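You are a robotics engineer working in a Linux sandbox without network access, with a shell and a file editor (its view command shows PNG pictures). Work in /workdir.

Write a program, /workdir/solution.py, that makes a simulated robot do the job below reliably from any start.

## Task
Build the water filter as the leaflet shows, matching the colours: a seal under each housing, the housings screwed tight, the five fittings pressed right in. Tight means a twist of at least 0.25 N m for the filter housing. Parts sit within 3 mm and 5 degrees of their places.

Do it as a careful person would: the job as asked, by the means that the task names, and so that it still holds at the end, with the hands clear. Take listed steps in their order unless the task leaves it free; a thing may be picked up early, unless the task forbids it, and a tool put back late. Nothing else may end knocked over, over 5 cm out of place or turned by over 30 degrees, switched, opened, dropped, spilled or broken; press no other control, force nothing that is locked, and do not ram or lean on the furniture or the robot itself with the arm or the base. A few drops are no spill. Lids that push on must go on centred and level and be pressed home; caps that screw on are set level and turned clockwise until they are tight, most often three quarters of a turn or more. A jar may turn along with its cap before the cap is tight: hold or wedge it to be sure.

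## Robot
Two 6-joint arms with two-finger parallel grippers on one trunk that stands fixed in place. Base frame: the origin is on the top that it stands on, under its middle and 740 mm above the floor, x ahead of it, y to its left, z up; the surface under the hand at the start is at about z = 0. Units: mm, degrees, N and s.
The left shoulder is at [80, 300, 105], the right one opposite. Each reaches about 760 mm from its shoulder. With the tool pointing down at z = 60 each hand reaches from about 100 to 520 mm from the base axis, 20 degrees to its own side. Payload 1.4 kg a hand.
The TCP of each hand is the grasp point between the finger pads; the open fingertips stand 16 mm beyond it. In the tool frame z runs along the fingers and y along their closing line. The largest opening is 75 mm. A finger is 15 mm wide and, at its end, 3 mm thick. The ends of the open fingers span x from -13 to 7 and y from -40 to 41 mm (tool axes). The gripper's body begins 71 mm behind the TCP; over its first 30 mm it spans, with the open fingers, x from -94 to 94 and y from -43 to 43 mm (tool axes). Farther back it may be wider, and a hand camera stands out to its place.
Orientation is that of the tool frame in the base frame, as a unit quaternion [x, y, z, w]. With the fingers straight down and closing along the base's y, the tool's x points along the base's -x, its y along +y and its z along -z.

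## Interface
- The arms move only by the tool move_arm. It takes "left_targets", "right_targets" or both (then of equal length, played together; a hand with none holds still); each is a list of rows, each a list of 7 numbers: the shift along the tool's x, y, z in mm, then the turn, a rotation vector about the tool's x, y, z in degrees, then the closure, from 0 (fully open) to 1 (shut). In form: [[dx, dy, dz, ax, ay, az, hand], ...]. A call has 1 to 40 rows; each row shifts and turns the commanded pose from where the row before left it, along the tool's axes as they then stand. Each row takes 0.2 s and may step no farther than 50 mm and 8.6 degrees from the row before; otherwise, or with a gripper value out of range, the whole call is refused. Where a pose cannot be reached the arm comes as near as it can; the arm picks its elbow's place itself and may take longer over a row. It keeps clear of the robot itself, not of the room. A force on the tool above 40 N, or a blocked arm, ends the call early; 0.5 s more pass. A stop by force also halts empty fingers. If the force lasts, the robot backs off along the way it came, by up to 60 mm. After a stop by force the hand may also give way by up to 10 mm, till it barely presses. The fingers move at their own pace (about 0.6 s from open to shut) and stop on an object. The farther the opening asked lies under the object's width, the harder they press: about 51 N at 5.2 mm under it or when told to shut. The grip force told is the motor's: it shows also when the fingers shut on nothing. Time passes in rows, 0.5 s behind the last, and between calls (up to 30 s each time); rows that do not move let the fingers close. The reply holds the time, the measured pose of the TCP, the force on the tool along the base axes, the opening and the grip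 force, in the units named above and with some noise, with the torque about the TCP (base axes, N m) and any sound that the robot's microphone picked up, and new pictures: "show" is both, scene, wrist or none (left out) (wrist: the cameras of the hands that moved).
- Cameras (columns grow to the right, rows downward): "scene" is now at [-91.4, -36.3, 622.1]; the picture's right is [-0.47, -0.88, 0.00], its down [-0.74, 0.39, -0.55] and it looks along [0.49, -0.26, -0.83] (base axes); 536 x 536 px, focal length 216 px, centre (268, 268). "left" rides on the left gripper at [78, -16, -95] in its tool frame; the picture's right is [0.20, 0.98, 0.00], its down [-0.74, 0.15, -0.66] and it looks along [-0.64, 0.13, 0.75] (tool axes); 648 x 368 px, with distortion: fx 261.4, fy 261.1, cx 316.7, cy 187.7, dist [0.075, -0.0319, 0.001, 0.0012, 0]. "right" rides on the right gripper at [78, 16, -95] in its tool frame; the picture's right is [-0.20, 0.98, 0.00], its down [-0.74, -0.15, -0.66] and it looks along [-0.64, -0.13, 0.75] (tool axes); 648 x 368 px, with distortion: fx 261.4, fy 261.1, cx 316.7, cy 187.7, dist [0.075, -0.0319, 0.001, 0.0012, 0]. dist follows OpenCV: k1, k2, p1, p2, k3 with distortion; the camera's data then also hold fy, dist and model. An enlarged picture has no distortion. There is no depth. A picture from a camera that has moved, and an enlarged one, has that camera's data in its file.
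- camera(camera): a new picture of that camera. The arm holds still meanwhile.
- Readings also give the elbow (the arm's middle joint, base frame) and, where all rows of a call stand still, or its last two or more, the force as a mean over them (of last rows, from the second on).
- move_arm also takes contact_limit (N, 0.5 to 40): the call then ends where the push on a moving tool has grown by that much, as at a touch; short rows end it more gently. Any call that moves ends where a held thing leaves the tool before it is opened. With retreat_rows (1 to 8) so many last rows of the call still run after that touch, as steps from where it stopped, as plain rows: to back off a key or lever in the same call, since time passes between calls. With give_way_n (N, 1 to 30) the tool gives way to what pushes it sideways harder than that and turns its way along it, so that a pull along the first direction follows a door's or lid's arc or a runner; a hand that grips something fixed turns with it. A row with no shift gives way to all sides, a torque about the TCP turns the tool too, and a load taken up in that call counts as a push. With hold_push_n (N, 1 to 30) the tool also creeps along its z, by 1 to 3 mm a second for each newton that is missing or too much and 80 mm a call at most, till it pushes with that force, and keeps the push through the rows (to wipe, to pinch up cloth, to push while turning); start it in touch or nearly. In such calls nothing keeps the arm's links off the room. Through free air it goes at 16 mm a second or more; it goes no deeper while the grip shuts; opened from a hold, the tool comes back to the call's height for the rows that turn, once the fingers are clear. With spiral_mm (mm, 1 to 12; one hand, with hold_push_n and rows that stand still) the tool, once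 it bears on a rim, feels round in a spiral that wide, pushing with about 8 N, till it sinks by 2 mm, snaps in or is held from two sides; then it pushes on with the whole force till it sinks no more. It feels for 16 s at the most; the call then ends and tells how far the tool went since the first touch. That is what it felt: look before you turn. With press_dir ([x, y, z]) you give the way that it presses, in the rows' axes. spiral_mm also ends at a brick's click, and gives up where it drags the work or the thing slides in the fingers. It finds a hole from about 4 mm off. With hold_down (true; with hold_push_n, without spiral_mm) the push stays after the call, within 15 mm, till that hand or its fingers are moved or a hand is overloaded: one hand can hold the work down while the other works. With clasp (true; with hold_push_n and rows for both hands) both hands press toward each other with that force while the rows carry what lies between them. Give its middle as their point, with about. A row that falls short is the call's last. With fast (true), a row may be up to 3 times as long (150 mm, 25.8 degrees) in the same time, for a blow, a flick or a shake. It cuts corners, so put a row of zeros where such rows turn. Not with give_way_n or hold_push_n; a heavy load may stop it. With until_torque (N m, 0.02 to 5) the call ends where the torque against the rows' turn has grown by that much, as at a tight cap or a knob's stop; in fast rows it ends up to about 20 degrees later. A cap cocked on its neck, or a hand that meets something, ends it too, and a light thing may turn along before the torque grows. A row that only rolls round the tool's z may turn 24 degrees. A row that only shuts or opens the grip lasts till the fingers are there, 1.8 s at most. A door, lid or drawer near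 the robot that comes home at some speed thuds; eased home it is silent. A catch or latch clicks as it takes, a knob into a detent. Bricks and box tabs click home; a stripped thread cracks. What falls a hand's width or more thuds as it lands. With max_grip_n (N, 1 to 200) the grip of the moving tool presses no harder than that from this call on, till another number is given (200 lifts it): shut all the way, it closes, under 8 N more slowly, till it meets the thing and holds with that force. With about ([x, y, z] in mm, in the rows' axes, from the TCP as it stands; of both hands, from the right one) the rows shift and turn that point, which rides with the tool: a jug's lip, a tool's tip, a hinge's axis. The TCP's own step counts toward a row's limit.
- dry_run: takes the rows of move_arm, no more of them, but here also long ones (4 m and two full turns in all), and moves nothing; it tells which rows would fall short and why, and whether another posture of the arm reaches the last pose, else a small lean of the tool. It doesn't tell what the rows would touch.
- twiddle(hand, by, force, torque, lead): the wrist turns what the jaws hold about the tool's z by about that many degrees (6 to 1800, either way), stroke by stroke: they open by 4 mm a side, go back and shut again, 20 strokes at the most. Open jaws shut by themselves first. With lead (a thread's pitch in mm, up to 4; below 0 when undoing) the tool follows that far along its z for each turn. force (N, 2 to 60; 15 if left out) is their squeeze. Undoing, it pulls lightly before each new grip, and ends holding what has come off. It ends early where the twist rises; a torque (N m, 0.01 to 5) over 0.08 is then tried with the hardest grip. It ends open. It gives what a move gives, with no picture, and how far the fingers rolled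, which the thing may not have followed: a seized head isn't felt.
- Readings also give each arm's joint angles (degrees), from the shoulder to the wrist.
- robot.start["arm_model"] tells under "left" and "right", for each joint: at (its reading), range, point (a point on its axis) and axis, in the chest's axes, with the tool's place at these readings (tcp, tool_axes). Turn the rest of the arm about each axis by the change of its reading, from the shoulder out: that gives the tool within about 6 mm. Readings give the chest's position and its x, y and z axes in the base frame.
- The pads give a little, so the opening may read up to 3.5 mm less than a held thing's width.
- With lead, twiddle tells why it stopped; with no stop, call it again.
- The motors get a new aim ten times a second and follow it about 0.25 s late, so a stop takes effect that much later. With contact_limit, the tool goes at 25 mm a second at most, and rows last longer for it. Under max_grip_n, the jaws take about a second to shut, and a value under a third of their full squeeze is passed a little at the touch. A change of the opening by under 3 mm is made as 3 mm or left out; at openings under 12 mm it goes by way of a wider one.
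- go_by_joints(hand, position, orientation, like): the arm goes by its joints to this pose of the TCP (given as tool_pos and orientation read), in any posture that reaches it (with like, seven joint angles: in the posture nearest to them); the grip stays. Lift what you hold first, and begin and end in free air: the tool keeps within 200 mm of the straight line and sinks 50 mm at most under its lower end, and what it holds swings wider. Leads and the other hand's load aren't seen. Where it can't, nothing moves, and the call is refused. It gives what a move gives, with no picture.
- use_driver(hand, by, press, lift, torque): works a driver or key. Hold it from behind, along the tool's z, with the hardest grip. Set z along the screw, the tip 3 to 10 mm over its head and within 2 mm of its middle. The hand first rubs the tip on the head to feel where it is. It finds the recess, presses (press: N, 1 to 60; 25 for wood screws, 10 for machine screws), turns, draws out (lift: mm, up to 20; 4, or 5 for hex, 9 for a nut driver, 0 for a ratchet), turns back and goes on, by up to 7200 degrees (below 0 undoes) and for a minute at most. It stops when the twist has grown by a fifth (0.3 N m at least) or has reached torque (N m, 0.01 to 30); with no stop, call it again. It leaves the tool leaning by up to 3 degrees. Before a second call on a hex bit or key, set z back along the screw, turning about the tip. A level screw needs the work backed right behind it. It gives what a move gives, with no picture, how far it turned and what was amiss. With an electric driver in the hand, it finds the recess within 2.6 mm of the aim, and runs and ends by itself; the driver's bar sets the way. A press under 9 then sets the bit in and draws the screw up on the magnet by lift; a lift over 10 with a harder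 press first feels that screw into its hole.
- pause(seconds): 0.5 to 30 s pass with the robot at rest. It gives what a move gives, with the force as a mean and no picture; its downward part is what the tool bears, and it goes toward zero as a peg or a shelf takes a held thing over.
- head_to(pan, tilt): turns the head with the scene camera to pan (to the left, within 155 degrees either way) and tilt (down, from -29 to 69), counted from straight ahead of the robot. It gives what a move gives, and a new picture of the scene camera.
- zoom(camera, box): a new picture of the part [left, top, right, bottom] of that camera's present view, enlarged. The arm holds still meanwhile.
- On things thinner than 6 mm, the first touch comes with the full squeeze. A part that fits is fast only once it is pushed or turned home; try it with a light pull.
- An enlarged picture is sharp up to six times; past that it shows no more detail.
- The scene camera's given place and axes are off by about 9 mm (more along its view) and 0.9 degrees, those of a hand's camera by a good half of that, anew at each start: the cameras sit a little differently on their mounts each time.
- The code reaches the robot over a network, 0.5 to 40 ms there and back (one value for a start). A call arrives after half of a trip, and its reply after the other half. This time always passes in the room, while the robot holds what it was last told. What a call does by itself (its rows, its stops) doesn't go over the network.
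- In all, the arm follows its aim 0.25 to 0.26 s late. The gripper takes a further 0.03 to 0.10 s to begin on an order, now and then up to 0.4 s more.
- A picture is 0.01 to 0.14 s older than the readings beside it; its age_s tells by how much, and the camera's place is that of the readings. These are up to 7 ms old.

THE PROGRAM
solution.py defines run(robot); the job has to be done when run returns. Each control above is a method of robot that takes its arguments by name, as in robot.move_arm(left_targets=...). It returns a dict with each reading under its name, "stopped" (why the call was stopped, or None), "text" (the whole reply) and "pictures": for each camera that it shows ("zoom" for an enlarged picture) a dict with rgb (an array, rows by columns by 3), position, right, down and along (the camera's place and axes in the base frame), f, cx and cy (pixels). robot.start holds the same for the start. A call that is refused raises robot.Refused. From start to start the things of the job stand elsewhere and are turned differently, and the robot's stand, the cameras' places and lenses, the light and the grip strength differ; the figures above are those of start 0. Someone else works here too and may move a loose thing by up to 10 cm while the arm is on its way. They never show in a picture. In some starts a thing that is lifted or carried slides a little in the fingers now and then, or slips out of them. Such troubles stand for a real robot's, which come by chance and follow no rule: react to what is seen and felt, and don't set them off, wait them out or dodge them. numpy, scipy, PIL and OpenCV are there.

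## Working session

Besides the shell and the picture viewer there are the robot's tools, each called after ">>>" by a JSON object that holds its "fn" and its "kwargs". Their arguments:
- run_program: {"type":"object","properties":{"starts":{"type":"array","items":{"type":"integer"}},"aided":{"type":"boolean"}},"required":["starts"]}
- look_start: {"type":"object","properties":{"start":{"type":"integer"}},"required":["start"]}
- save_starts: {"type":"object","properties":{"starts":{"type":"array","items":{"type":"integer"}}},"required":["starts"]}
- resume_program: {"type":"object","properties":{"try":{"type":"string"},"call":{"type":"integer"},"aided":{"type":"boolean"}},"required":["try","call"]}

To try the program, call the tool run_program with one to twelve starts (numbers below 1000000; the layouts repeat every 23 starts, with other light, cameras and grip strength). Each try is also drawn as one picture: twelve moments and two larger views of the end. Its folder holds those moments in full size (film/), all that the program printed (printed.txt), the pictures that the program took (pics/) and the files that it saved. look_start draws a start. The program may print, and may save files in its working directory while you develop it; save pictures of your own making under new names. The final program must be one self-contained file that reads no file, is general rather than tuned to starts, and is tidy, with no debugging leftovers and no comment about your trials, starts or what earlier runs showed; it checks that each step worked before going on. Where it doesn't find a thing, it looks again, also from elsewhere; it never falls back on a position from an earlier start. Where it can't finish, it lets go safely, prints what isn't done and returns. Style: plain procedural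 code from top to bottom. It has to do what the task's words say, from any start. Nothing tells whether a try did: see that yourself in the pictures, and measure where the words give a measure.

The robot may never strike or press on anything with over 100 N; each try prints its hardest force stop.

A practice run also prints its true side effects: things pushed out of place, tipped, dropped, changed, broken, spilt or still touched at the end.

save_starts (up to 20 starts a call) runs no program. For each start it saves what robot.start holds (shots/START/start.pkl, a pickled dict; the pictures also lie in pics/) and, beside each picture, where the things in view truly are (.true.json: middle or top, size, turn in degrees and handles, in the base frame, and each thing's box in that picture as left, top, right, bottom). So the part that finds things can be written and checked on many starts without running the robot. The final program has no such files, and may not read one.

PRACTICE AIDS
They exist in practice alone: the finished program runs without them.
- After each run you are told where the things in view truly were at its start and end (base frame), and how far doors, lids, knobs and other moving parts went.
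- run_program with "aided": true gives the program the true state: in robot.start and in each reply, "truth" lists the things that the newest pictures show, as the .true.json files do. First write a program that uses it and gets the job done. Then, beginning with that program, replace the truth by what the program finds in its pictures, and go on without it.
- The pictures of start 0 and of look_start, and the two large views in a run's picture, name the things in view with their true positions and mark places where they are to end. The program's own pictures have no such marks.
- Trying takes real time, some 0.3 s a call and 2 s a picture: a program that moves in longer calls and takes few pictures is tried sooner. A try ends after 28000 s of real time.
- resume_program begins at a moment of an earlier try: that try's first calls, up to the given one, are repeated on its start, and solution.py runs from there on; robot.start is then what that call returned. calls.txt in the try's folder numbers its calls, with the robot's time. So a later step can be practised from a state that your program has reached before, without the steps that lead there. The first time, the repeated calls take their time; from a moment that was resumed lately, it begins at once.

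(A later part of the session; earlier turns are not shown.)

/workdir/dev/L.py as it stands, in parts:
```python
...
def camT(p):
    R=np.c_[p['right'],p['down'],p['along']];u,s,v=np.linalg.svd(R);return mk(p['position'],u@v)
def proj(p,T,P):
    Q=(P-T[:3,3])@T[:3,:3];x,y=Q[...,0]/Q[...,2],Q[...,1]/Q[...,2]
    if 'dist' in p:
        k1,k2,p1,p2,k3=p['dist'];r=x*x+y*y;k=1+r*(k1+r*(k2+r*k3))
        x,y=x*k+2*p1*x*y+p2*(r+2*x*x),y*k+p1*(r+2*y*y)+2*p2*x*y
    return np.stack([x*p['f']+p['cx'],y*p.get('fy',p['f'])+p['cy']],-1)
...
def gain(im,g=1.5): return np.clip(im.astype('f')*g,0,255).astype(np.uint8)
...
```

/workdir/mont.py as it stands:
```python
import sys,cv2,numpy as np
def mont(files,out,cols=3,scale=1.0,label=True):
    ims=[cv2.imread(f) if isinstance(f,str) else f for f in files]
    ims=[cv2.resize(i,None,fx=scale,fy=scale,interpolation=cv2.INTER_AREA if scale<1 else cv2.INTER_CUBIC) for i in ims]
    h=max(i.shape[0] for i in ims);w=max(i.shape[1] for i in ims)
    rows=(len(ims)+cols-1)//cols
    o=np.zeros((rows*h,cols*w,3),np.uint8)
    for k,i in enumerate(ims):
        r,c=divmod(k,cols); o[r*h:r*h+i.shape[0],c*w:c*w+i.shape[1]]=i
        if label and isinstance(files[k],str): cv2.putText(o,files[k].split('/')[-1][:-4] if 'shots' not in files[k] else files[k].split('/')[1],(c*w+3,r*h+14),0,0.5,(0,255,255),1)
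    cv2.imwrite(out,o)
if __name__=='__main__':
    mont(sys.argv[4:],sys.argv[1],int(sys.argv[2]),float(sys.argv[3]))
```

>>> {"fn": "run_program", "kwargs": {"starts": [1,3,8,10,12,14,17,19,20,22], "aided": true}}

```text
start 1: the program ran to its end; ended at 6 s after 23 calls; force stops 0; side effects: none; picture: runs/009_start1/film.png
truly, at the start (base frame, mm): filter base middle [293.0, -115.0, 27.0], turned -90.0 degrees; seal ring middle [426.0, -28.0, 19.0], turned 90.0 degrees; sediment cartridge middle [80.0, -90.0, 48.0], turned 79.0 degrees; seal ring middle [426.0, -115.0, 19.0], turned 90.0 degrees; carbon cartridge middle [501.0, -214.0, 48.0], turned 77.0 degrees; seal ring middle [426.0, -202.0, 19.0], turned 90.0 degrees; resin cartridge middle [510.0, -76.0, 48.0], turned 26.0 degrees; filter housing middle [281.0, 70.0, 28.0], turned 170.0 degrees; filter housing middle [237.0, 186.0, 53.0], turned 96.0 degrees; filter housing middle [449.0, 120.0, 28.0], turned -97.0 degrees; inlet elbow middle [519.0, -154.0, 8.0], turned 31.0 degrees; drain bung middle [514.0, -5.0, 11.0], turned -12.0 degrees; tap knob middle [623.0, -351.0, 15.0], turned 110.0 degrees; swan spout middle [242.0, -347.0, 75.0], turned -99.0 degrees; pilot nozzle middle [398.0, 300.0, 38.0], turned 90.0 degrees; flame probe middle [398.0, 258.0, 38.0], turned 90.0 degrees
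truly, at the end (base frame, mm): filter base middle [293.0, -115.0, 27.0], turned -90.0 degrees; seal ring middle [426.0, -28.0, 19.0], turned 90.0 degrees; sediment cartridge middle [80.0, -90.0, 48.0], turned 79.0 degrees; seal ring middle [426.0, -115.0, 19.0], turned 90.0 degrees; carbon cartridge middle [501.0, -214.0, 48.0], turned 77.0 degrees; seal ring middle [426.0, -202.0, 19.0], turned 90.0 degrees; resin cartridge middle [510.0, -76.0, 48.0], turned 26.0 degrees; filter housing middle [281.0, 70.0, 28.0], turned 170.0 degrees; filter housing middle [237.0, 186.0, 53.0], turned 96.0 degrees; filter housing middle [449.0, 120.0, 28.0], turned -97.0 degrees; inlet elbow middle [519.0, -154.0, 8.0], turned 31.0 degrees; pressure gauge middle [148.0, -361.0, 19.0], turned -110.0 degrees; drain bung middle [514.0, -5.0, 11.0], turned -12.0 degrees; tap knob middle [623.0, -351.0, 15.0], turned 110.0 degrees; swan spout middle [242.0, -347.0, 75.0], turned -99.0 degrees
254 [4 3] 8

start 3: the program ran to its end; ended at 6 s after 17 calls; force stops 0; side effects: none; picture: runs/009_start3/film.png
truly, at the start (base frame, mm): filter base middle [293.0, -165.0, 27.0], turned -90.0 degrees; seal ring middle [417.0, -74.0, 19.0], turned 89.0 degrees; sediment cartridge middle [160.0, -147.0, 48.0], turned -81.0 degrees; seal ring middle [414.0, -161.0, 19.0], turned 89.0 degrees; carbon cartridge middle [406.0, -3.0, 48.0], turned -75.0 degrees; seal ring middle [412.0, -248.0, 19.0], turned 89.0 degrees; resin cartridge middle [487.0, 49.0, 48.0], turned 32.0 degrees; filter housing middle [226.0, 73.0, 28.0], turned -140.0 degrees; filter housing middle [354.0, 91.0, 53.0], turned 104.0 degrees; filter housing middle [491.0, 158.0, 28.0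], turned 145.0 degrees; inlet elbow middle [285.0, -457.0, 8.0], turned 59.0 degrees; drain bung middle [350.0, -469.0, 11.0], turned -59.0 degrees; tap knob middle [396.0, -312.0, 15.0], turned -93.0 degrees; spark plug middle [398.0, 292.0, 38.0], turned 90.0 degrees; pilot nozzle middle [398.0, 250.0, 38.0], turned 90.0 degrees; probe block middle [398.0, 250.0, 12.0], turned -90.0 degrees
truly, at the end (base frame, mm): filter base middle [293.0, -165.0, 27.0], turned -90.0 degrees; seal ring middle [417.0, -74.0, 19.0], turned 89.0 degrees; sediment cartridge middle [160.0, -147.0, 48.0], turned -81.0 degrees; seal ring middle [414.0, -161.0, 19.0], turned 89.0 degrees; carbon cartridge middle [406.0, -3.0, 48.0], turned -75.0 degrees; seal ring middle [412.0, -248.0, 19.0], turned 89.0 degrees; resin cartridge middle [487.0, 49.0, 48.0], turned 32.0 degrees; filter housing middle [226.0, 73.0, 28.0], turned -140.0 degrees; filter housing middle [354.0, 91.0, 53.0], turned 104.0 degrees; filter housing middle [491.0, 158.0, 28.0], turned 145.0 degrees; inlet elbow middle [285.0, -457.0, 8.0], turned 59.0 degrees; pressure gauge middle [613.0, -428.0, 19.0], turned 15.0 degrees; drain bung middle [350.0, -469.0, 11.0], turned -59.0 degrees; tap knob middle [396.0, -312.0, 15.0], turned -93.0 degrees; swan spout middle [258.0, -410.0, 75.0], turned -90.0 degrees
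234 [3 2] 8

start 8: the program ran to its end; ended at 6 s after 19 calls; force stops 0; side effects: none; picture: runs/009_start8/film.png
truly, at the start (base frame, mm): filter base middle [218.0, -122.0, 27.0], turned 100.0 degrees; seal ring middle [416.0, -32.0, 19.0], turned 87.0 degrees; sediment cartridge middle [286.0, 68.0, 48.0], turned -26.0 degrees; seal ring middle [411.0, -118.0, 19.0], turned 87.0 degrees; carbon cartridge middle [376.0, 60.0, 48.0], turned 9.0 degrees; seal ring middle [406.0, -205.0, 19.0], turned 87.0 degrees; resin cartridge middle [464.0, 203.0, 48.0], turned 88.0 degrees; filter housing middle [197.0, 192.0, 28.0], turned 10.0 degrees; filter housing middle [313.0, 169.0, 28.0], turned -119.0 degrees; filter housing middle [450.0, 110.0, 53.0], turned 93.0 degrees; inlet elbow middle [510.0, -409.0, 8.0], turned -46.0 degrees; pressure gauge middle [358.0, -422.0, 19.0], turned 69.0 degrees; drain bung middle [341.0, -170.0, 11.0], turned 72.0 degrees; tap knob middle [425.0, -421.0, 15.0], turned 11.0 degrees; swan spout middle [258.0, -360.0, 75.0], turned -90.0 degrees; pilot nozzle middle [398.0, 300.0, 38.0], turned 90.0 degrees
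truly, at the end (base frame, mm): filter base middle [218.0, -122.0, 27.0], turned 100.0 degrees; seal ring middle [416.0, -32.0, 19.0], turned 87.0 degrees; sediment cartridge middle [286.0, 68.0, 48.0], turned -26.0 degrees; seal ring middle [411.0, -118.0, 19.0], turned 87.0 degrees; carbon cartridge middle [376.0, 60.0, 48.0], turned 9.0 degrees; seal ring middle [406.0, -205.0, 19.0], turned 87.0 degrees; resin cartridge middle [464.0, 203.0, 48.0], turned 88.0 degrees; filter housing middle [197.0, 192.0, 28.0], turned 10.0 degrees; filter housing middle [313.0, 169.0, 28.0], turned -119.0 degrees; filter housing middle [450.0, 110.0, 53.0], turned 93.0 degrees; inlet elbow middle [510.0, -409.0, 8.0], turned -46.0 degrees; pressure gauge middle [358.0, -422.0, 19.0], turned 69.0 degrees; drain bung middle [341.0, -170.0, 11.0], turned 72.0 degrees; tap knob middle [425.0, -421.0, 15.0], turned 11.0 degrees; swan spout middle [258.0, -360.0, 75.0], turned -90.0 degrees
242 [4 2] 8

start 10: the program ran to its end; ended at 6 s after 19 calls; force stops 0; side effects: none; picture: runs/009_start10/film.png
truly, at the start (base frame, mm): filter base middle [307.0, -318.0, 27.0], turned -91.0 degrees; seal ring middle [447.0, -247.0, 19.0], turned 88.0 degrees; sediment cartridge middle [127.0, -211.0, 48.0], turned -133.0 degrees; seal ring middle [444.0, -334.0, 19.0], turned 88.0 degrees; carbon cartridge middle [190.0, -273.0, 48.0], turned 178.0 degrees; seal ring middle [441.0, -420.0, 19.0], turned 88.0 degrees; resin cartridge middle [316.0, -138.0, 48.0], turned -44.0 degrees; filter housing middle [124.0, -78.0, 28.0], turned -121.0 degrees; filter housing middle [295.0, -21.0, 28.0], turned -12.0 degrees; filter housing middle [474.0, -24.0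, 28.0], turned -7.0 degrees; inlet elbow middle [362.0, -621.0, 8.0], turned 164.0 degrees; pressure gauge middle [536.0, -610.0, 19.0], turned -98.0 degrees; drain bung middle [156.0, -506.0, 11.0], turned -8.0 degrees; tap knob middle [192.0, -452.0, 15.0], turned -51.0 degrees; swan spout middle [258.0, -560.0, 75.0], turned -90.0 degrees; jet manifold middle [430.0, 300.0, 13.0], turned -90.0 degrees
truly, at the end (base frame, mm): filter base middle [307.0, -318.0, 27.0], turned -91.0 degrees; seal ring middle [447.0, -247.0, 19.0], turned 88.0 degrees; sediment cartridge middle [127.0, -211.0, 48.0], turned -133.0 degrees; seal ring middle [444.0, -334.0, 19.0], turned 88.0 degrees; carbon cartridge middle [190.0, -273.0, 48.0], turned 178.0 degrees; seal ring middle [441.0, -420.0, 19.0], turned 88.0 degrees; resin cartridge middle [316.0, -138.0, 48.0], turned -44.0 degrees; filter housing middle [124.0, -78.0, 28.0], turned -121.0 degrees; filter housing middle [295.0, -21.0, 28.0], turned -12.0 degrees; filter housing middle [474.0, -24.0, 28.0], turned -7.0 degrees; inlet elbow middle [362.0, -621.0, 8.0], turned 164.0 degrees; pressure gauge middle [536.0, -610.0, 19.0], turned -98.0 degrees; drain bung middle [156.0, -506.0, 11.0], turned -8.0 degrees; tap knob middle [192.0, -452.0, 15.0], turned -51.0 degrees; swan spout middle [258.0, -560.0, 75.0], turned -90.0 degrees
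236 [4 2] 8

start 12: the program ran to its end; ended at 6 s after 17 calls; force stops 0; side effects: none; picture: runs/009_start12/film.png
truly, at the start (base frame, mm): filter base middle [298.0, -150.0, 27.0], turned -93.0 degrees; seal ring middle [426.0, -78.0, 19.0], turned 90.0 degrees; sediment cartridge middle [506.0, 73.0, 48.0], turned 111.0 degrees; seal ring middle [426.0, -165.0, 19.0], turned 90.0 degrees; carbon cartridge middle [265.0, 59.0, 48.0], turned 130.0 degrees; seal ring middle [426.0, -252.0, 19.0], turned 90.0 degrees; resin cartridge middle [112.0, -155.0, 48.0], turned 12.0 degrees; filter housing middle [126.0, -33.0, 28.0], turned 165.0 degrees; filter housing middle [430.0, 46.0, 28.0], turned 95.0 degrees; filter housing middle [544.0, 155.0, 28.0], turned -162.0 degrees; inlet elbow middle [426.0, -429.0, 8.0], turned 69.0 degrees; pressure gauge middle [495.0, -274.0, 19.0], turned -99.0 degrees; drain bung middle [190.0, -197.0, 11.0], turned 71.0 degrees; tap knob middle [503.0, -179.0, 15.0], turned -128.0 degrees; spark plug middle [398.0, 292.0, 38.0], turned 90.0 degrees; pilot nozzle middle [398.0, 250.0, 38.0], turned 90.0 degrees
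truly, at the end (base frame, mm): filter base middle [298.0, -150.0, 27.0], turned -93.0 degrees; seal ring middle [426.0, -78.0, 19.0], turned 90.0 degrees; sediment cartridge middle [506.0, 73.0, 48.0], turned 111.0 degrees; seal ring middle [426.0, -165.0, 19.0], turned 90.0 degrees; carbon cartridge middle [265.0, 59.0, 48.0], turned 130.0 degrees; seal ring middle [426.0, -252.0, 19.0], turned 90.0 degrees; resin cartridge middle [112.0, -155.0, 48.0], turned 12.0 degrees; filter housing middle [126.0, -33.0, 28.0], turned 165.0 degrees; filter housing middle [430.0, 46.0, 28.0], turned 95.0 degrees; filter housing middle [544.0, 155.0, 28.0], turned -162.0 degrees; inlet elbow middle [426.0, -429.0, 8.0], turned 69.0 degrees; pressure gauge middle [495.0, -274.0, 19.0], turned -99.0 degrees; drain bung middle [190.0, -197.0, 11.0], turned 71.0 degrees; tap knob middle [503.0, -179.0, 15.0], turned -128.0 degrees; swan spout middle [256.0, -432.0, 75.0], turned -78.0 degrees
218 [3 2] 8

start 14: the program ran to its end; ended at 6 s after 17 calls; force stops 0; side effects: none; picture: runs/009_start14/film.png
truly, at the start (base frame, mm): filter base middle [303.0, -120.0, 27.0], turned -88.0 degrees; seal ring middle [449.0, -57.0, 19.0], turned 92.0 degrees; sediment cartridge middle [511.0, 216.0, 48.0], turned -23.0 degrees; seal ring middle [452.0, -144.0, 19.0], turned 92.0 degrees; carbon cartridge middle [398.0, 120.0, 48.0], turned 88.0 degrees; seal ring middle [454.0, -231.0, 19.0], turned 92.0 degrees; resin cartridge middle [101.0, 124.0, 48.0], turned -78.0 degrees; filter housing middle [262.0, 88.0, 28.0], turned -35.0 degrees; filter housing middle [285.0, 179.0, 28.0], turned 174.0 degrees; filter housing middle [492.0, 95.0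, 28.0], turned 89.0 degrees; inlet elbow middle [167.0, -295.0, 8.0], turned 179.0 degrees; pressure gauge middle [147.0, -42.0, 19.0], turned 142.0 degrees; drain bung middle [149.0, -208.0, 11.0], turned 130.0 degrees; tap knob middle [238.0, -311.0, 15.0], turned -7.0 degrees; swan spout middle [270.0, -362.0, 75.0], turned -96.0 degrees; pilot nozzle middle [398.0, 300.0, 38.0], turned 90.0 degrees
truly, at the end (base frame, mm): filter base middle [303.0, -120.0, 27.0], turned -88.0 degrees; seal ring middle [449.0, -57.0, 19.0], turned 92.0 degrees; sediment cartridge middle [511.0, 216.0, 48.0], turned -23.0 degrees; seal ring middle [452.0, -144.0, 19.0], turned 92.0 degrees; carbon cartridge middle [398.0, 120.0, 48.0], turned 88.0 degrees; seal ring middle [454.0, -231.0, 19.0], turned 92.0 degrees; resin cartridge middle [101.0, 124.0, 48.0], turned -78.0 degrees; filter housing middle [262.0, 88.0, 28.0], turned -35.0 degrees; filter housing middle [285.0, 179.0, 28.0], turned 174.0 degrees; filter housing middle [492.0, 95.0, 28.0], turned 89.0 degrees; inlet elbow middle [167.0, -295.0, 8.0], turned 179.0 degrees; pressure gauge middle [147.0, -42.0, 19.0], turned 142.0 degrees; drain bung middle [149.0, -208.0, 11.0], turned 130.0 degrees; tap knob middle [238.0, -311.0, 15.0], turned -7.0 degrees; swan spout middle [270.0, -362.0, 75.0], turned -96.0 degrees
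206 [3 2] 8

start 17: the program ran to its end; ended at 6 s after 22 calls; force stops 0; side effects: none; picture: runs/009_start17/film.png
truly, at the start (base frame, mm): filter base middle [251.0, -321.0, 27.0], turned -90.0 degrees; seal ring middle [406.0, -244.0, 19.0], turned 90.0 degrees; sediment cartridge middle [309.0, -139.0, 48.0], turned 54.0 degrees; seal ring middle [406.0, -331.0, 19.0], turned 90.0 degrees; carbon cartridge middle [243.0, -85.0, 48.0], turned -174.0 degrees; seal ring middle [405.0, -418.0, 19.0], turned 90.0 degrees; resin cartridge middle [486.0, -28.0, 48.0], turned 80.0 degrees; filter housing middle [120.0, -129.0, 28.0], turned 21.0 degrees; filter housing middle [325.0, -24.0, 53.0], turned 93.0 degrees; filter housing middle [406.0, -29.0, 53.0], turned 80.0 degrees; inlet elbow middle [435.0, -609.0, 8.0], turned -5.0 degrees; pressure gauge middle [58.0, -428.0, 19.0], turned 107.0 degrees; drain bung middle [506.0, -437.0, 11.0], turned -103.0 degrees; tap knob middle [516.0, -576.0, 15.0], turned -139.0 degrees; swan spout middle [247.0, -561.0, 75.0], turned -91.0 degrees; seal board middle [406.0, -331.0, 9.0], turned -90.0 degrees
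truly, at the end (base frame, mm): filter base middle [251.0, -321.0, 27.0], turned -90.0 degrees; seal ring middle [406.0, -244.0, 19.0], turned 90.0 degrees; sediment cartridge middle [309.0, -139.0, 48.0], turned 54.0 degrees; seal ring middle [406.0, -331.0, 19.0], turned 90.0 degrees; carbon cartridge middle [243.0, -85.0, 48.0], turned -174.0 degrees; seal ring middle [405.0, -418.0, 19.0], turned 90.0 degrees; resin cartridge middle [486.0, -28.0, 48.0], turned 80.0 degrees; filter housing middle [120.0, -129.0, 28.0], turned 21.0 degrees; filter housing middle [325.0, -24.0, 53.0], turned 93.0 degrees; filter housing middle [406.0, -29.0, 53.0], turned 80.0 degrees; inlet elbow middle [435.0, -609.0, 8.0], turned -5.0 degrees; drain bung middle [506.0, -437.0, 11.0], turned -103.0 degrees; tap knob middle [516.0, -576.0, 15.0], turned -139.0 degrees; swan spout middle [247.0, -561.0, 75.0], turned -91.0 degrees
260 [4 3] 7

start 19: the program ran to its end; ended at 5 s after 19 calls; force stops 0; side effects: none; picture: runs/009_start19/film.png
truly, at the start (base frame, mm): filter base middle [195.0, -144.0, 27.0], turned 166.0 degrees; seal ring middle [417.0, -2.0, 19.0], turned 90.0 degrees; sediment cartridge middle [176.0, 22.0, 48.0], turned 154.0 degrees; seal ring middle [417.0, -89.0, 19.0], turned 90.0 degrees; carbon cartridge middle [387.0, 164.0, 48.0], turned 34.0 degrees; seal ring middle [416.0, -176.0, 19.0], turned 90.0 degrees; resin cartridge middle [300.0, 159.0, 48.0], turned 28.0 degrees; filter housing middle [101.0, 103.0, 28.0], turned -11.0 degrees; filter housing middle [378.0, 93.0, 53.0], turned 85.0 degrees; filter housing middle [497.0, 187.0, 28.0], turned 171.0 degrees; inlet elbow middle [192.0, -312.0, 8.0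], turned -101.0 degrees; pressure gauge middle [522.0, -430.0, 19.0], turned 148.0 degrees; drain bung middle [509.0, -362.0, 11.0], turned 176.0 degrees; tap knob middle [493.0, -168.0, 15.0], turned 175.0 degrees; swan spout middle [240.0, -365.0, 75.0], turned -85.0 degrees; pilot nozzle middle [398.0, 300.0, 38.0], turned 90.0 degrees
truly, at the end (base frame, mm): filter base middle [195.0, -144.0, 27.0], turned 166.0 degrees; seal ring middle [417.0, -2.0, 19.0], turned 90.0 degrees; sediment cartridge middle [176.0, 22.0, 48.0], turned 154.0 degrees; seal ring middle [417.0, -89.0, 19.0], turned 90.0 degrees; carbon cartridge middle [387.0, 164.0, 48.0], turned 34.0 degrees; seal ring middle [416.0, -176.0, 19.0], turned 90.0 degrees; resin cartridge middle [300.0, 159.0, 48.0], turned 28.0 degrees; filter housing middle [101.0, 103.0, 28.0], turned -11.0 degrees; filter housing middle [378.0, 93.0, 53.0], turned 85.0 degrees; filter housing middle [497.0, 187.0, 28.0], turned 171.0 degrees; inlet elbow middle [192.0, -312.0, 8.0], turned -101.0 degrees; pressure gauge middle [522.0, -430.0, 19.0], turned 148.0 degrees; drain bung middle [509.0, -362.0, 11.0], turned 176.0 degrees; tap knob middle [493.0, -168.0, 15.0], turned 175.0 degrees; swan spout middle [240.0, -365.0, 75.0], turned -85.0 degrees
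239 [4 2] 8

start 20: the program ran to its end; ended at 6 s after 17 calls; force stops 0; side effects: none; picture: runs/009_start20/film.png
truly, at the start (base frame, mm): filter base middle [293.0, -217.0, 27.0], turned -92.0 degrees; seal ring middle [414.0, -133.0, 19.0], turned 94.0 degrees; sediment cartridge middle [223.0, 31.0, 48.0], turned -177.0 degrees; seal ring middle [419.0, -220.0, 19.0], turned 94.0 degrees; carbon cartridge middle [155.0, -246.0, 48.0], turned -150.0 degrees; seal ring middle [425.0, -307.0, 19.0], turned 94.0 degrees; resin cartridge middle [98.0, -164.0, 48.0], turned 58.0 degrees; filter housing middle [102.0, 108.0, 28.0], turned -76.0 degrees; filter housing middle [335.0, -11.0, 28.0], turned -12.0 degrees; filter housing middle [481.0, 42.0, 28.0], turned 113.0 degrees; inlet elbow middle [346.0, -531.0, 8.0], turned -156.0 degrees; pressure gauge middle [503.0, -197.0, 19.0], turned 180.0 degrees; tap knob middle [457.0, -506.0, 15.0], turned 122.0 degrees; swan spout middle [259.0, -460.0, 75.0], turned -88.0 degrees; spark plug middle [398.0, 242.0, 38.0], turned 90.0 degrees; pilot nozzle middle [398.0, 200.0, 38.0], turned 90.0 degrees
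truly, at the end (base frame, mm): filter base middle [293.0, -217.0, 27.0], turned -92.0 degrees; seal ring middle [414.0, -133.0, 19.0], turned 94.0 degrees; sediment cartridge middle [223.0, 31.0, 48.0], turned -177.0 degrees; seal ring middle [419.0, -220.0, 19.0], turned 94.0 degrees; carbon cartridge middle [155.0, -246.0, 48.0], turned -150.0 degrees; seal ring middle [425.0, -307.0, 19.0], turned 94.0 degrees; resin cartridge middle [98.0, -164.0, 48.0], turned 58.0 degrees; filter housing middle [102.0, 108.0, 28.0], turned -76.0 degrees; filter housing middle [335.0, -11.0, 28.0], turned -12.0 degrees; filter housing middle [481.0, 42.0, 28.0], turned 113.0 degrees; inlet elbow middle [346.0, -531.0, 8.0], turned -156.0 degrees; pressure gauge middle [503.0, -197.0, 19.0], turned 180.0 degrees; drain bung middle [598.0, -449.0, 11.0], turned -10.0 degrees; tap knob middle [457.0, -506.0, 15.0], turned 122.0 degrees; swan spout middle [259.0, -460.0, 75.0], turned -88.0 degrees
228 [3 2] 8

start 22: the program ran to its end; ended at 6 s after 17 calls; force stops 0; side effects: none; picture: runs/009_start22/film.png
truly, at the start (base frame, mm): filter base middle [293.0, -115.0, 27.0], turned -90.0 degrees; seal ring middle [426.0, -28.0, 19.0], turned 90.0 degrees; sediment cartridge middle [138.0, -73.0, 48.0], turned 131.0 degrees; seal ring middle [426.0, -115.0, 19.0], turned 90.0 degrees; carbon cartridge middle [512.0, 23.0, 48.0], turned 30.0 degrees; seal ring middle [426.0, -202.0, 19.0], turned 90.0 degrees; resin cartridge middle [273.0, 86.0, 48.0], turned -132.0 degrees; filter housing middle [144.0, 61.0, 28.0], turned -22.0 degrees; filter housing middle [362.0, 106.0, 28.0], turned 146.0 degrees; filter housing middle [475.0,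 154.0, 28.0], turned 40.0 degrees; inlet elbow middle [499.0, -261.0, 8.0], turned -90.0 degrees; pressure gauge middle [609.0, -357.0, 19.0], turned -109.0 degrees; drain bung middle [494.0, -111.0, 11.0], turned -88.0 degrees; tap knob middle [413.0, -408.0, 15.0], turned -66.0 degrees; swan spout middle [258.0, -360.0, 75.0], turned -90.0 degrees; pilot nozzle middle [398.0, 300.0, 38.0], turned 90.0 degrees
truly, at the end (base frame, mm): filter base middle [293.0, -115.0, 27.0], turned -90.0 degrees; seal ring middle [426.0, -28.0, 19.0], turned 90.0 degrees; sediment cartridge middle [138.0, -73.0, 48.0], turned 131.0 degrees; seal ring middle [426.0, -115.0, 19.0], turned 90.0 degrees; carbon cartridge middle [512.0, 23.0, 48.0], turned 30.0 degrees; seal ring middle [426.0, -202.0, 19.0], turned 90.0 degrees; resin cartridge middle [273.0, 86.0, 48.0], turned -132.0 degrees; filter housing middle [144.0, 61.0, 28.0], turned -22.0 degrees; filter housing middle [362.0, 106.0, 28.0], turned 146.0 degrees; filter housing middle [475.0, 154.0, 28.0], turned 40.0 degrees; inlet elbow middle [499.0, -261.0, 8.0], turned -90.0 degrees; pressure gauge middle [609.0, -357.0, 19.0], turned -109.0 degrees; drain bung middle [494.0, -111.0, 11.0], turned -88.0 degrees; tap knob middle [413.0, -408.0, 15.0], turned -66.0 degrees; swan spout middle [258.0, -360.0, 75.0], turned -90.0 degrees
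202 [3 2] 8
```

```bash
cd /workdir; cat >> dev/L.py <<'E'
def runlog(d): return pickle.load(open(d+'/log.pkl','rb'))
def runpic(d,L,i,cam):
    p=dict(L[i][2]['pictures'][cam]);f=f'{d}/pics/{i:03d}_{cam}.png';p['rgb']=cv2.imread(f)[...,::-1].copy();p['file']=f;return p
def survey(d):
    L=runlog(d);sc=runpic(d,L,2,'scene');n=[i for i,l in enumerate(L) if l[0]=='camera'][0]
    big=cv2.resize(sc['rgb'],None,fx=4,fy=4,interpolation=cv2.INTER_CUBIC)
    for i in range(3,n):
        u,v=L[i][1]['box'][:2];big[4*v:4*v+536,4*u:4*u+536]=runpic(d,L,i,'zoom')['rgb']
    b=np.array([L[i][1]['box'] for i in range(3,n)])*4;u,v=b[:,:2].min(0);U,V=b[:,2:].max(0)
    p=dict(sc,rgb=big[v:V,u:U].copy(),f=sc['f']*4,cx=sc['cx']*4-u,cy=sc['cy']*4-v)
    return p,L[n][2]['truth'],[runpic(d,L,i,'zoom') for i in range(n+1,len(L))]
SURV=sorted(glob.glob('/workdir/runs/00[89]_start*'))
E
ls runs/009_start1/pics/*.png | xargs -n1 basename | tr '\n' ' '; python3 - <<'E'
exec(open('dev/L.py').read())
L=runlog('runs/009_start1');print(L[3][1],{k:v for k,v in L[3][2]['pictures']['zoom'].items()},L[2][2]['pictures']['scene'])
ims=[survey(d)[0]['rgb'][...,::-1] for d in ['runs/009_start1','runs/009_start17','runs/009_start10','runs/009_start19']]
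ims=[cv2.resize(gain(i,1.2),(900,int(900*i.shape[0]/i.shape[1]))) for i in ims];print([i.shape for i in ims])
cv2.imwrite('/tmp/a.png',np.hstack([np.vstack([np.pad(i,((0,680-len(i)),(0,0),(0,0))) for i in ims[k:k+2]]) for k in(0,2)]))
E
```

```text
000_left.png 000_right.png 000_scene.png 002_scene.png 003_zoom.png 004_zoom.png 005_zoom.png 006_zoom.png 007_zoom.png 008_zoom.png 009_zoom.png 010_zoom.png 011_zoom.png 012_zoom.png 013_zoom.png 014_zoom.png 015_scene.png 016_zoom.png 017_zoom.png 018_zoom.png 019_zoom.png 020_zoom.png 021_zoom.png 022_zoom.png 023_zoom.png {'camera': 'scene', 'box': [0, 82, 134, 216]} {'position': array([-84.5, -20.2, 622.7]), 'right': array([-0.26, -0.97,  0.  ]), 'down': array([-0.8 ,  0.22, -0.56]), 'along': array([ 0.54, -0.14, -0.83]), 'f': 1013.9, 'cx': 1072.0, 'cy': 744.0, 'age_s': 0.043} {'position': array([-84.5, -20.2, 622.7]), 'right': array([-0.26, -0.97,  0.  ]), 'down': array([-0.8 ,  0.22, -0.56]), 'along': array([ 0.54, -0.14, -0.83]), 'f': 253.5, 'cx': 268.0, 'cy': 268.0, 'age_s': 0.046}
[(675, 900, 3), (675, 900, 3), (450, 900, 3), (450, 900, 3)]
```

View /tmp/a.png

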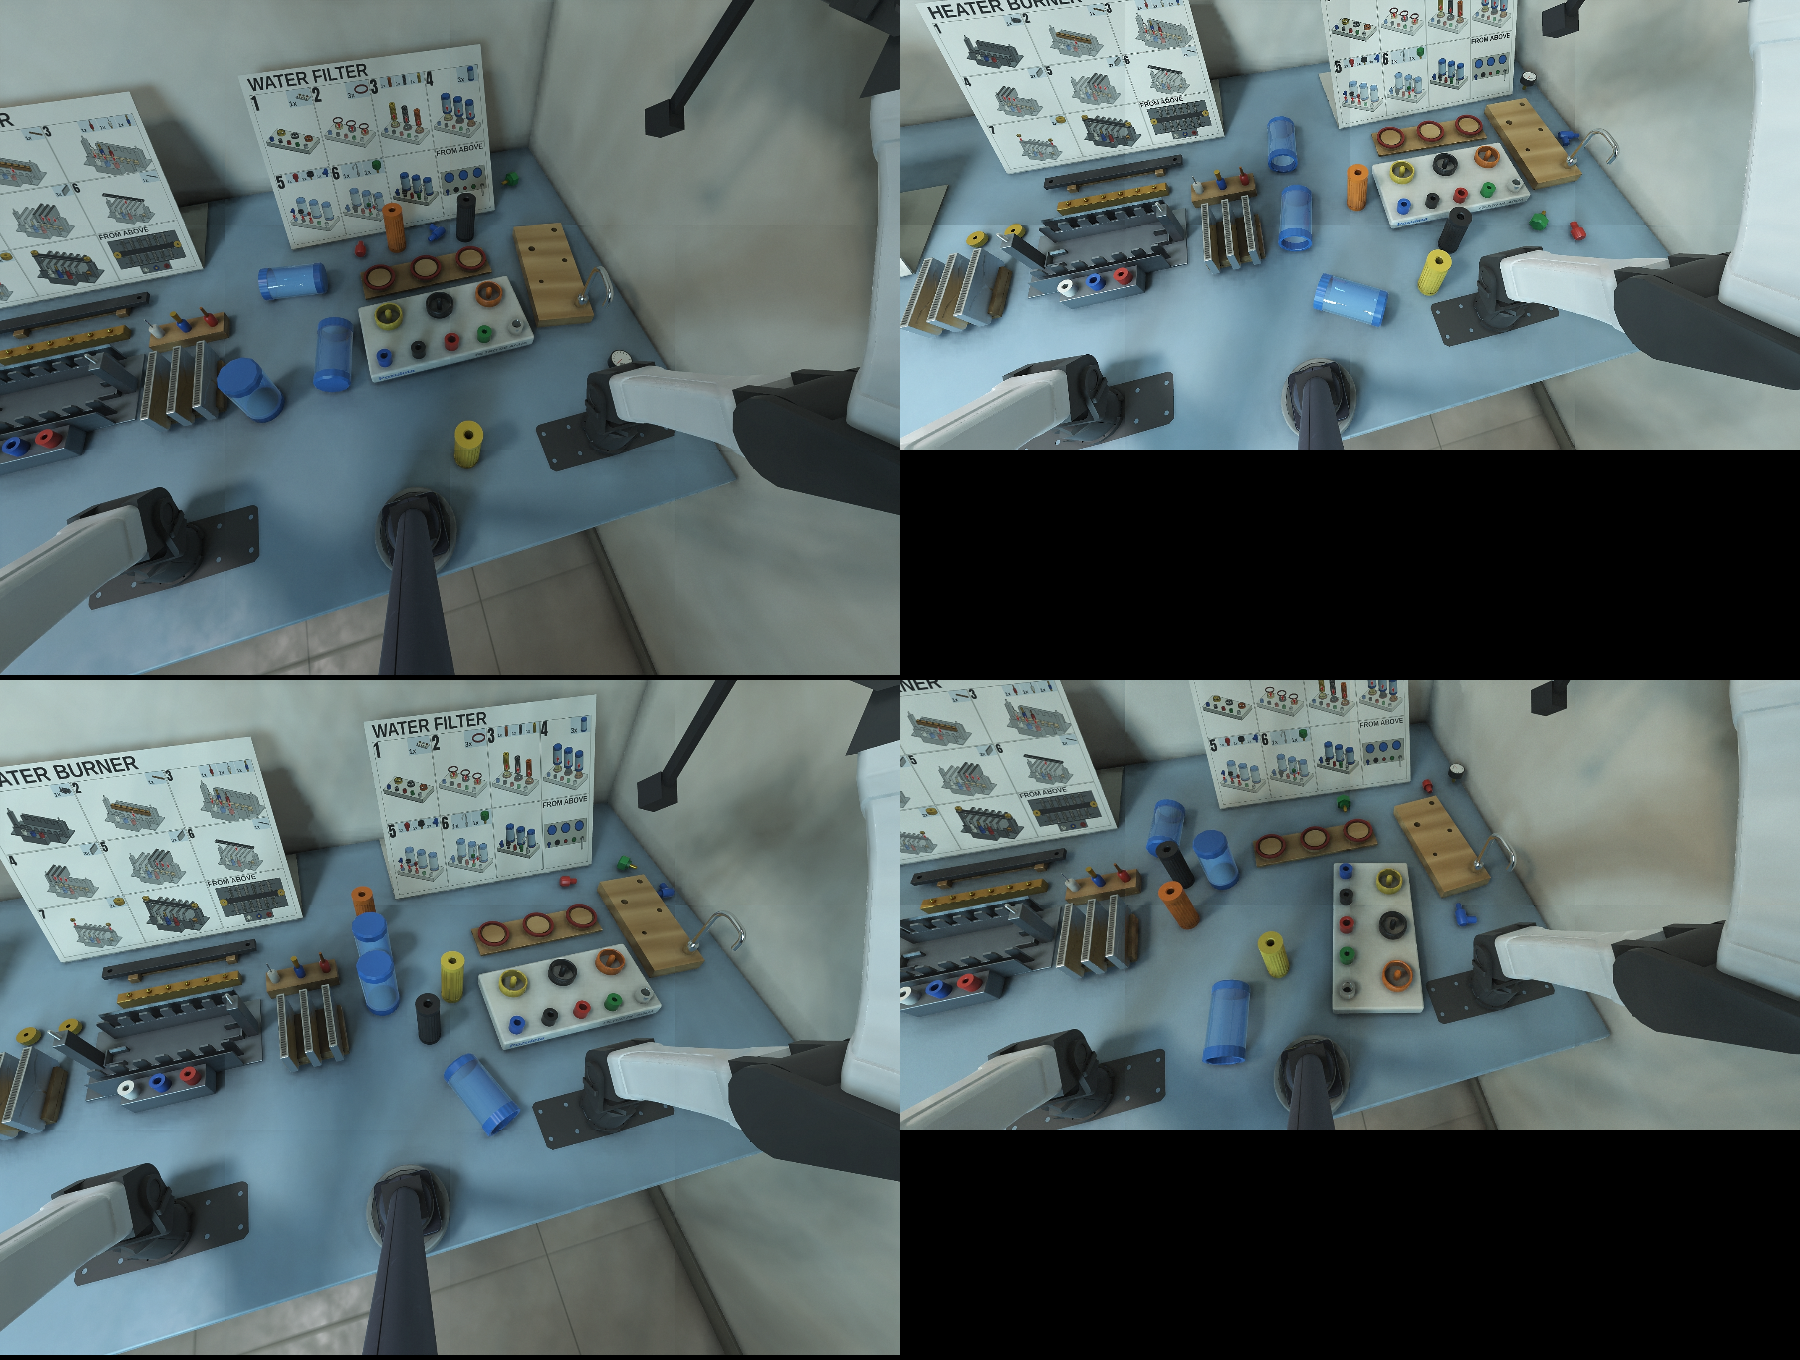

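```bash
cd /workdir; python3 - <<'E'
exec(open('dev/L.py').read())
S=[survey(d) for d in SURV]
print(S[0][0]['right'].tolist(),S[0][0]['position'].tolist())
print([ (t['name'],t['size'],{k:v for k,v in t.items() if k not in('name','size','centre','box','yaw','tilt','foot_top_z')}) for t in S[1][1] if 'board' in t['name'] or 'rack' in t['name']],{t['name'] for s in S for t in s[1]})
rows=[]
for nm,hw in [('inlet elbow',34),('drain bung',26),('tap knob',30),('pressure gauge',30),('seal ring',40)]:
    R=[]
    for p,T,Z in S:
        seen=[]
        for t in T:
            if t['name'] not in seen and t['name'] in('seal ring','resin cartridge','filter housing','inlet elbow','drain bung','tap knob','swan spout','pressure gauge'):
                seen.append(t['name'])
                if t['name']==nm:
                    z=Z[len(seen)-1];u=proj(z,camT(z),np.array(t['centre']));d=np.linalg.norm(t['centre']-z['position']);w=hw*1.25*z['f']/d
                    if d<1000: R.append((d,gain(cv2.resize(cv2.getRectSubPix(z['rgb'][...,::-1].copy(),(int(2*w),)*2,tuple(u)),(220,220),interpolation=cv2.INTER_CUBIC),1.5)))
    R.sort(key=lambda x:x[0]);rows.append(np.hstack([r[1] for r in R[:7]]))
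cv2.imwrite('/tmp/b.png',np.vstack(rows))
E
```

```text
[-0.2605, -0.9655, 0.0] [-84.4, -20.4, 622.9]
[] {'drain bung', 'seal ring', 'swan spout', 'filter base', 'tap knob', 'resin cartridge', 'carbon cartridge', 'sediment cartridge', 'inlet elbow', 'filter housing', 'pressure gauge'}
```

View /tmp/b.png

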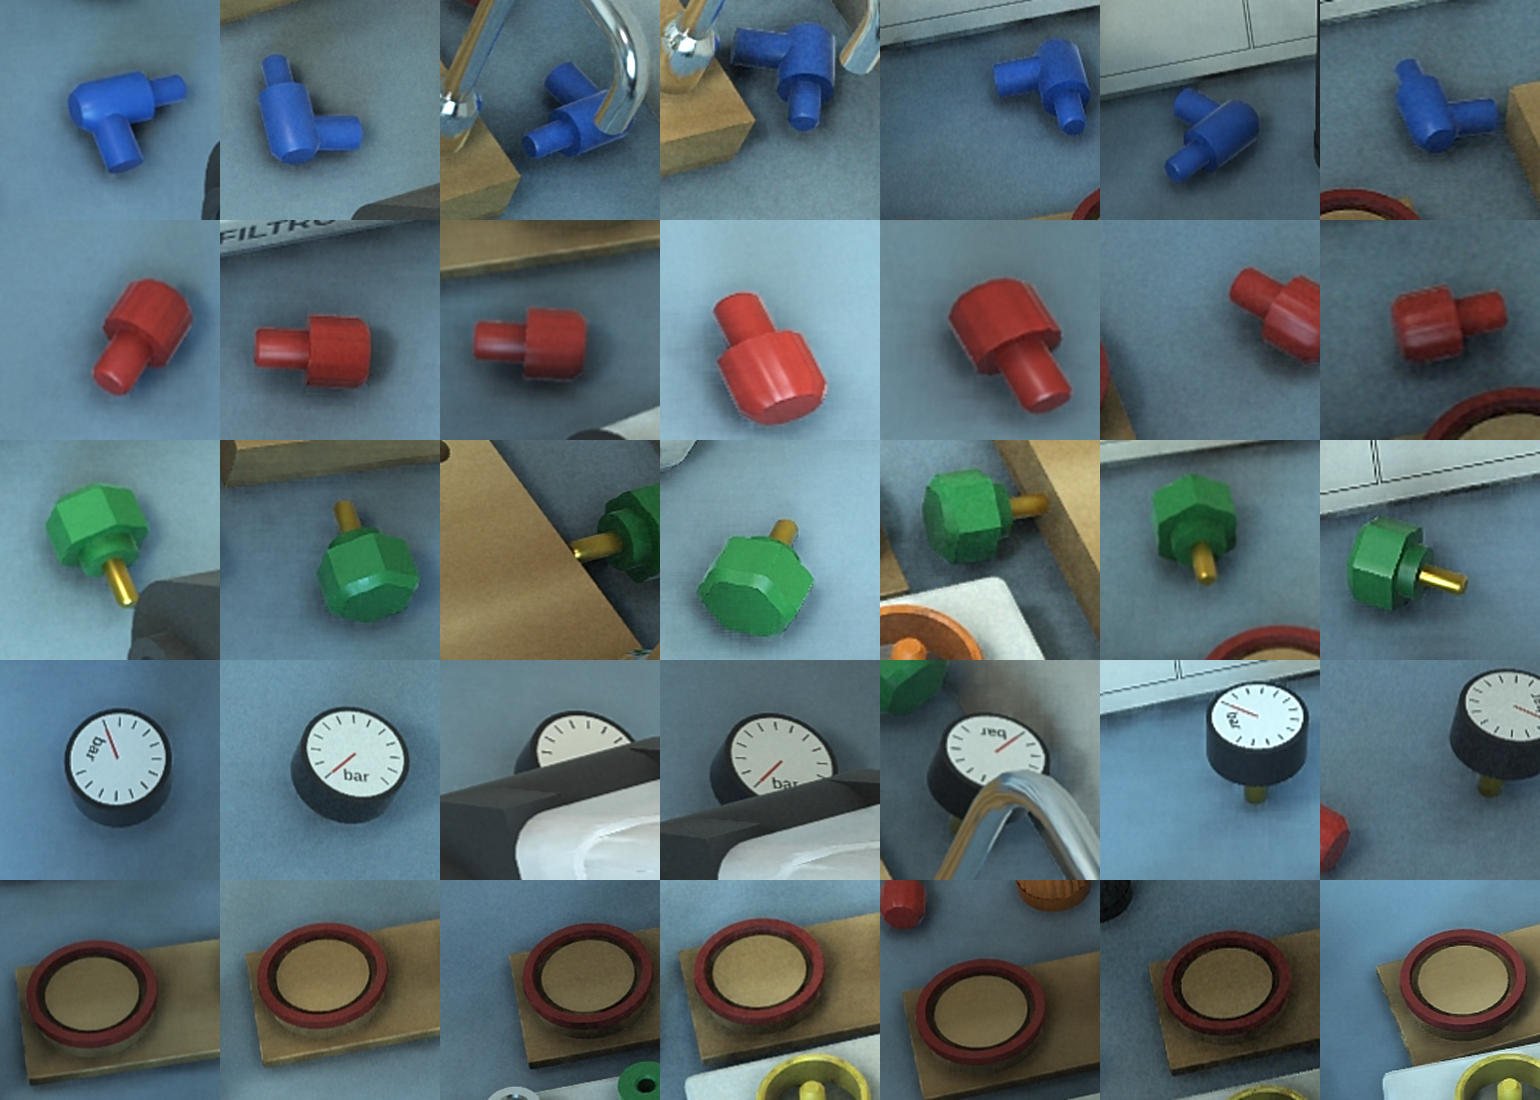

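```bash
cd /workdir; cat >> dev/L.py <<'E'
def closeups(S,nm):
    for k,(p,T,Z) in enumerate(S):
        seen=[]
        for t in T:
            if t['name'] not in seen and t['name'] in('seal ring','resin cartridge','filter housing','inlet elbow','drain bung','tap knob','swan spout','pressure gauge'):
                seen.append(t['name'])
                if t['name']==nm: yield k,t,Z[len(seen)-1]
E
python3 - <<'E'
exec(open('dev/L.py').read())
S=[survey(d) for d in SURV]
rows=[]
for nm,hw in [('swan spout',75),('filter housing',62),('resin cartridge',48)]:
    R=[]
    for k,t,z in closeups(S,nm):
        u=proj(z,camT(z),np.array(t['centre']));d=np.linalg.norm(t['centre']-z['position']);w=hw*1.3*z['f']/d
        R.append((d,gain(cv2.resize(cv2.getRectSubPix(z['rgb'][...,::-1].copy(),(int(2*w),)*2,tuple(u)),(330,330),interpolation=cv2.INTER_CUBIC),1.5)))
    R.sort(key=lambda x:x[0]);rows.append(np.hstack([r[1] for r in R[:10:2]]))
cv2.imwrite('/tmp/b.png',np.vstack(rows))
E
```

```text
(no output)
```

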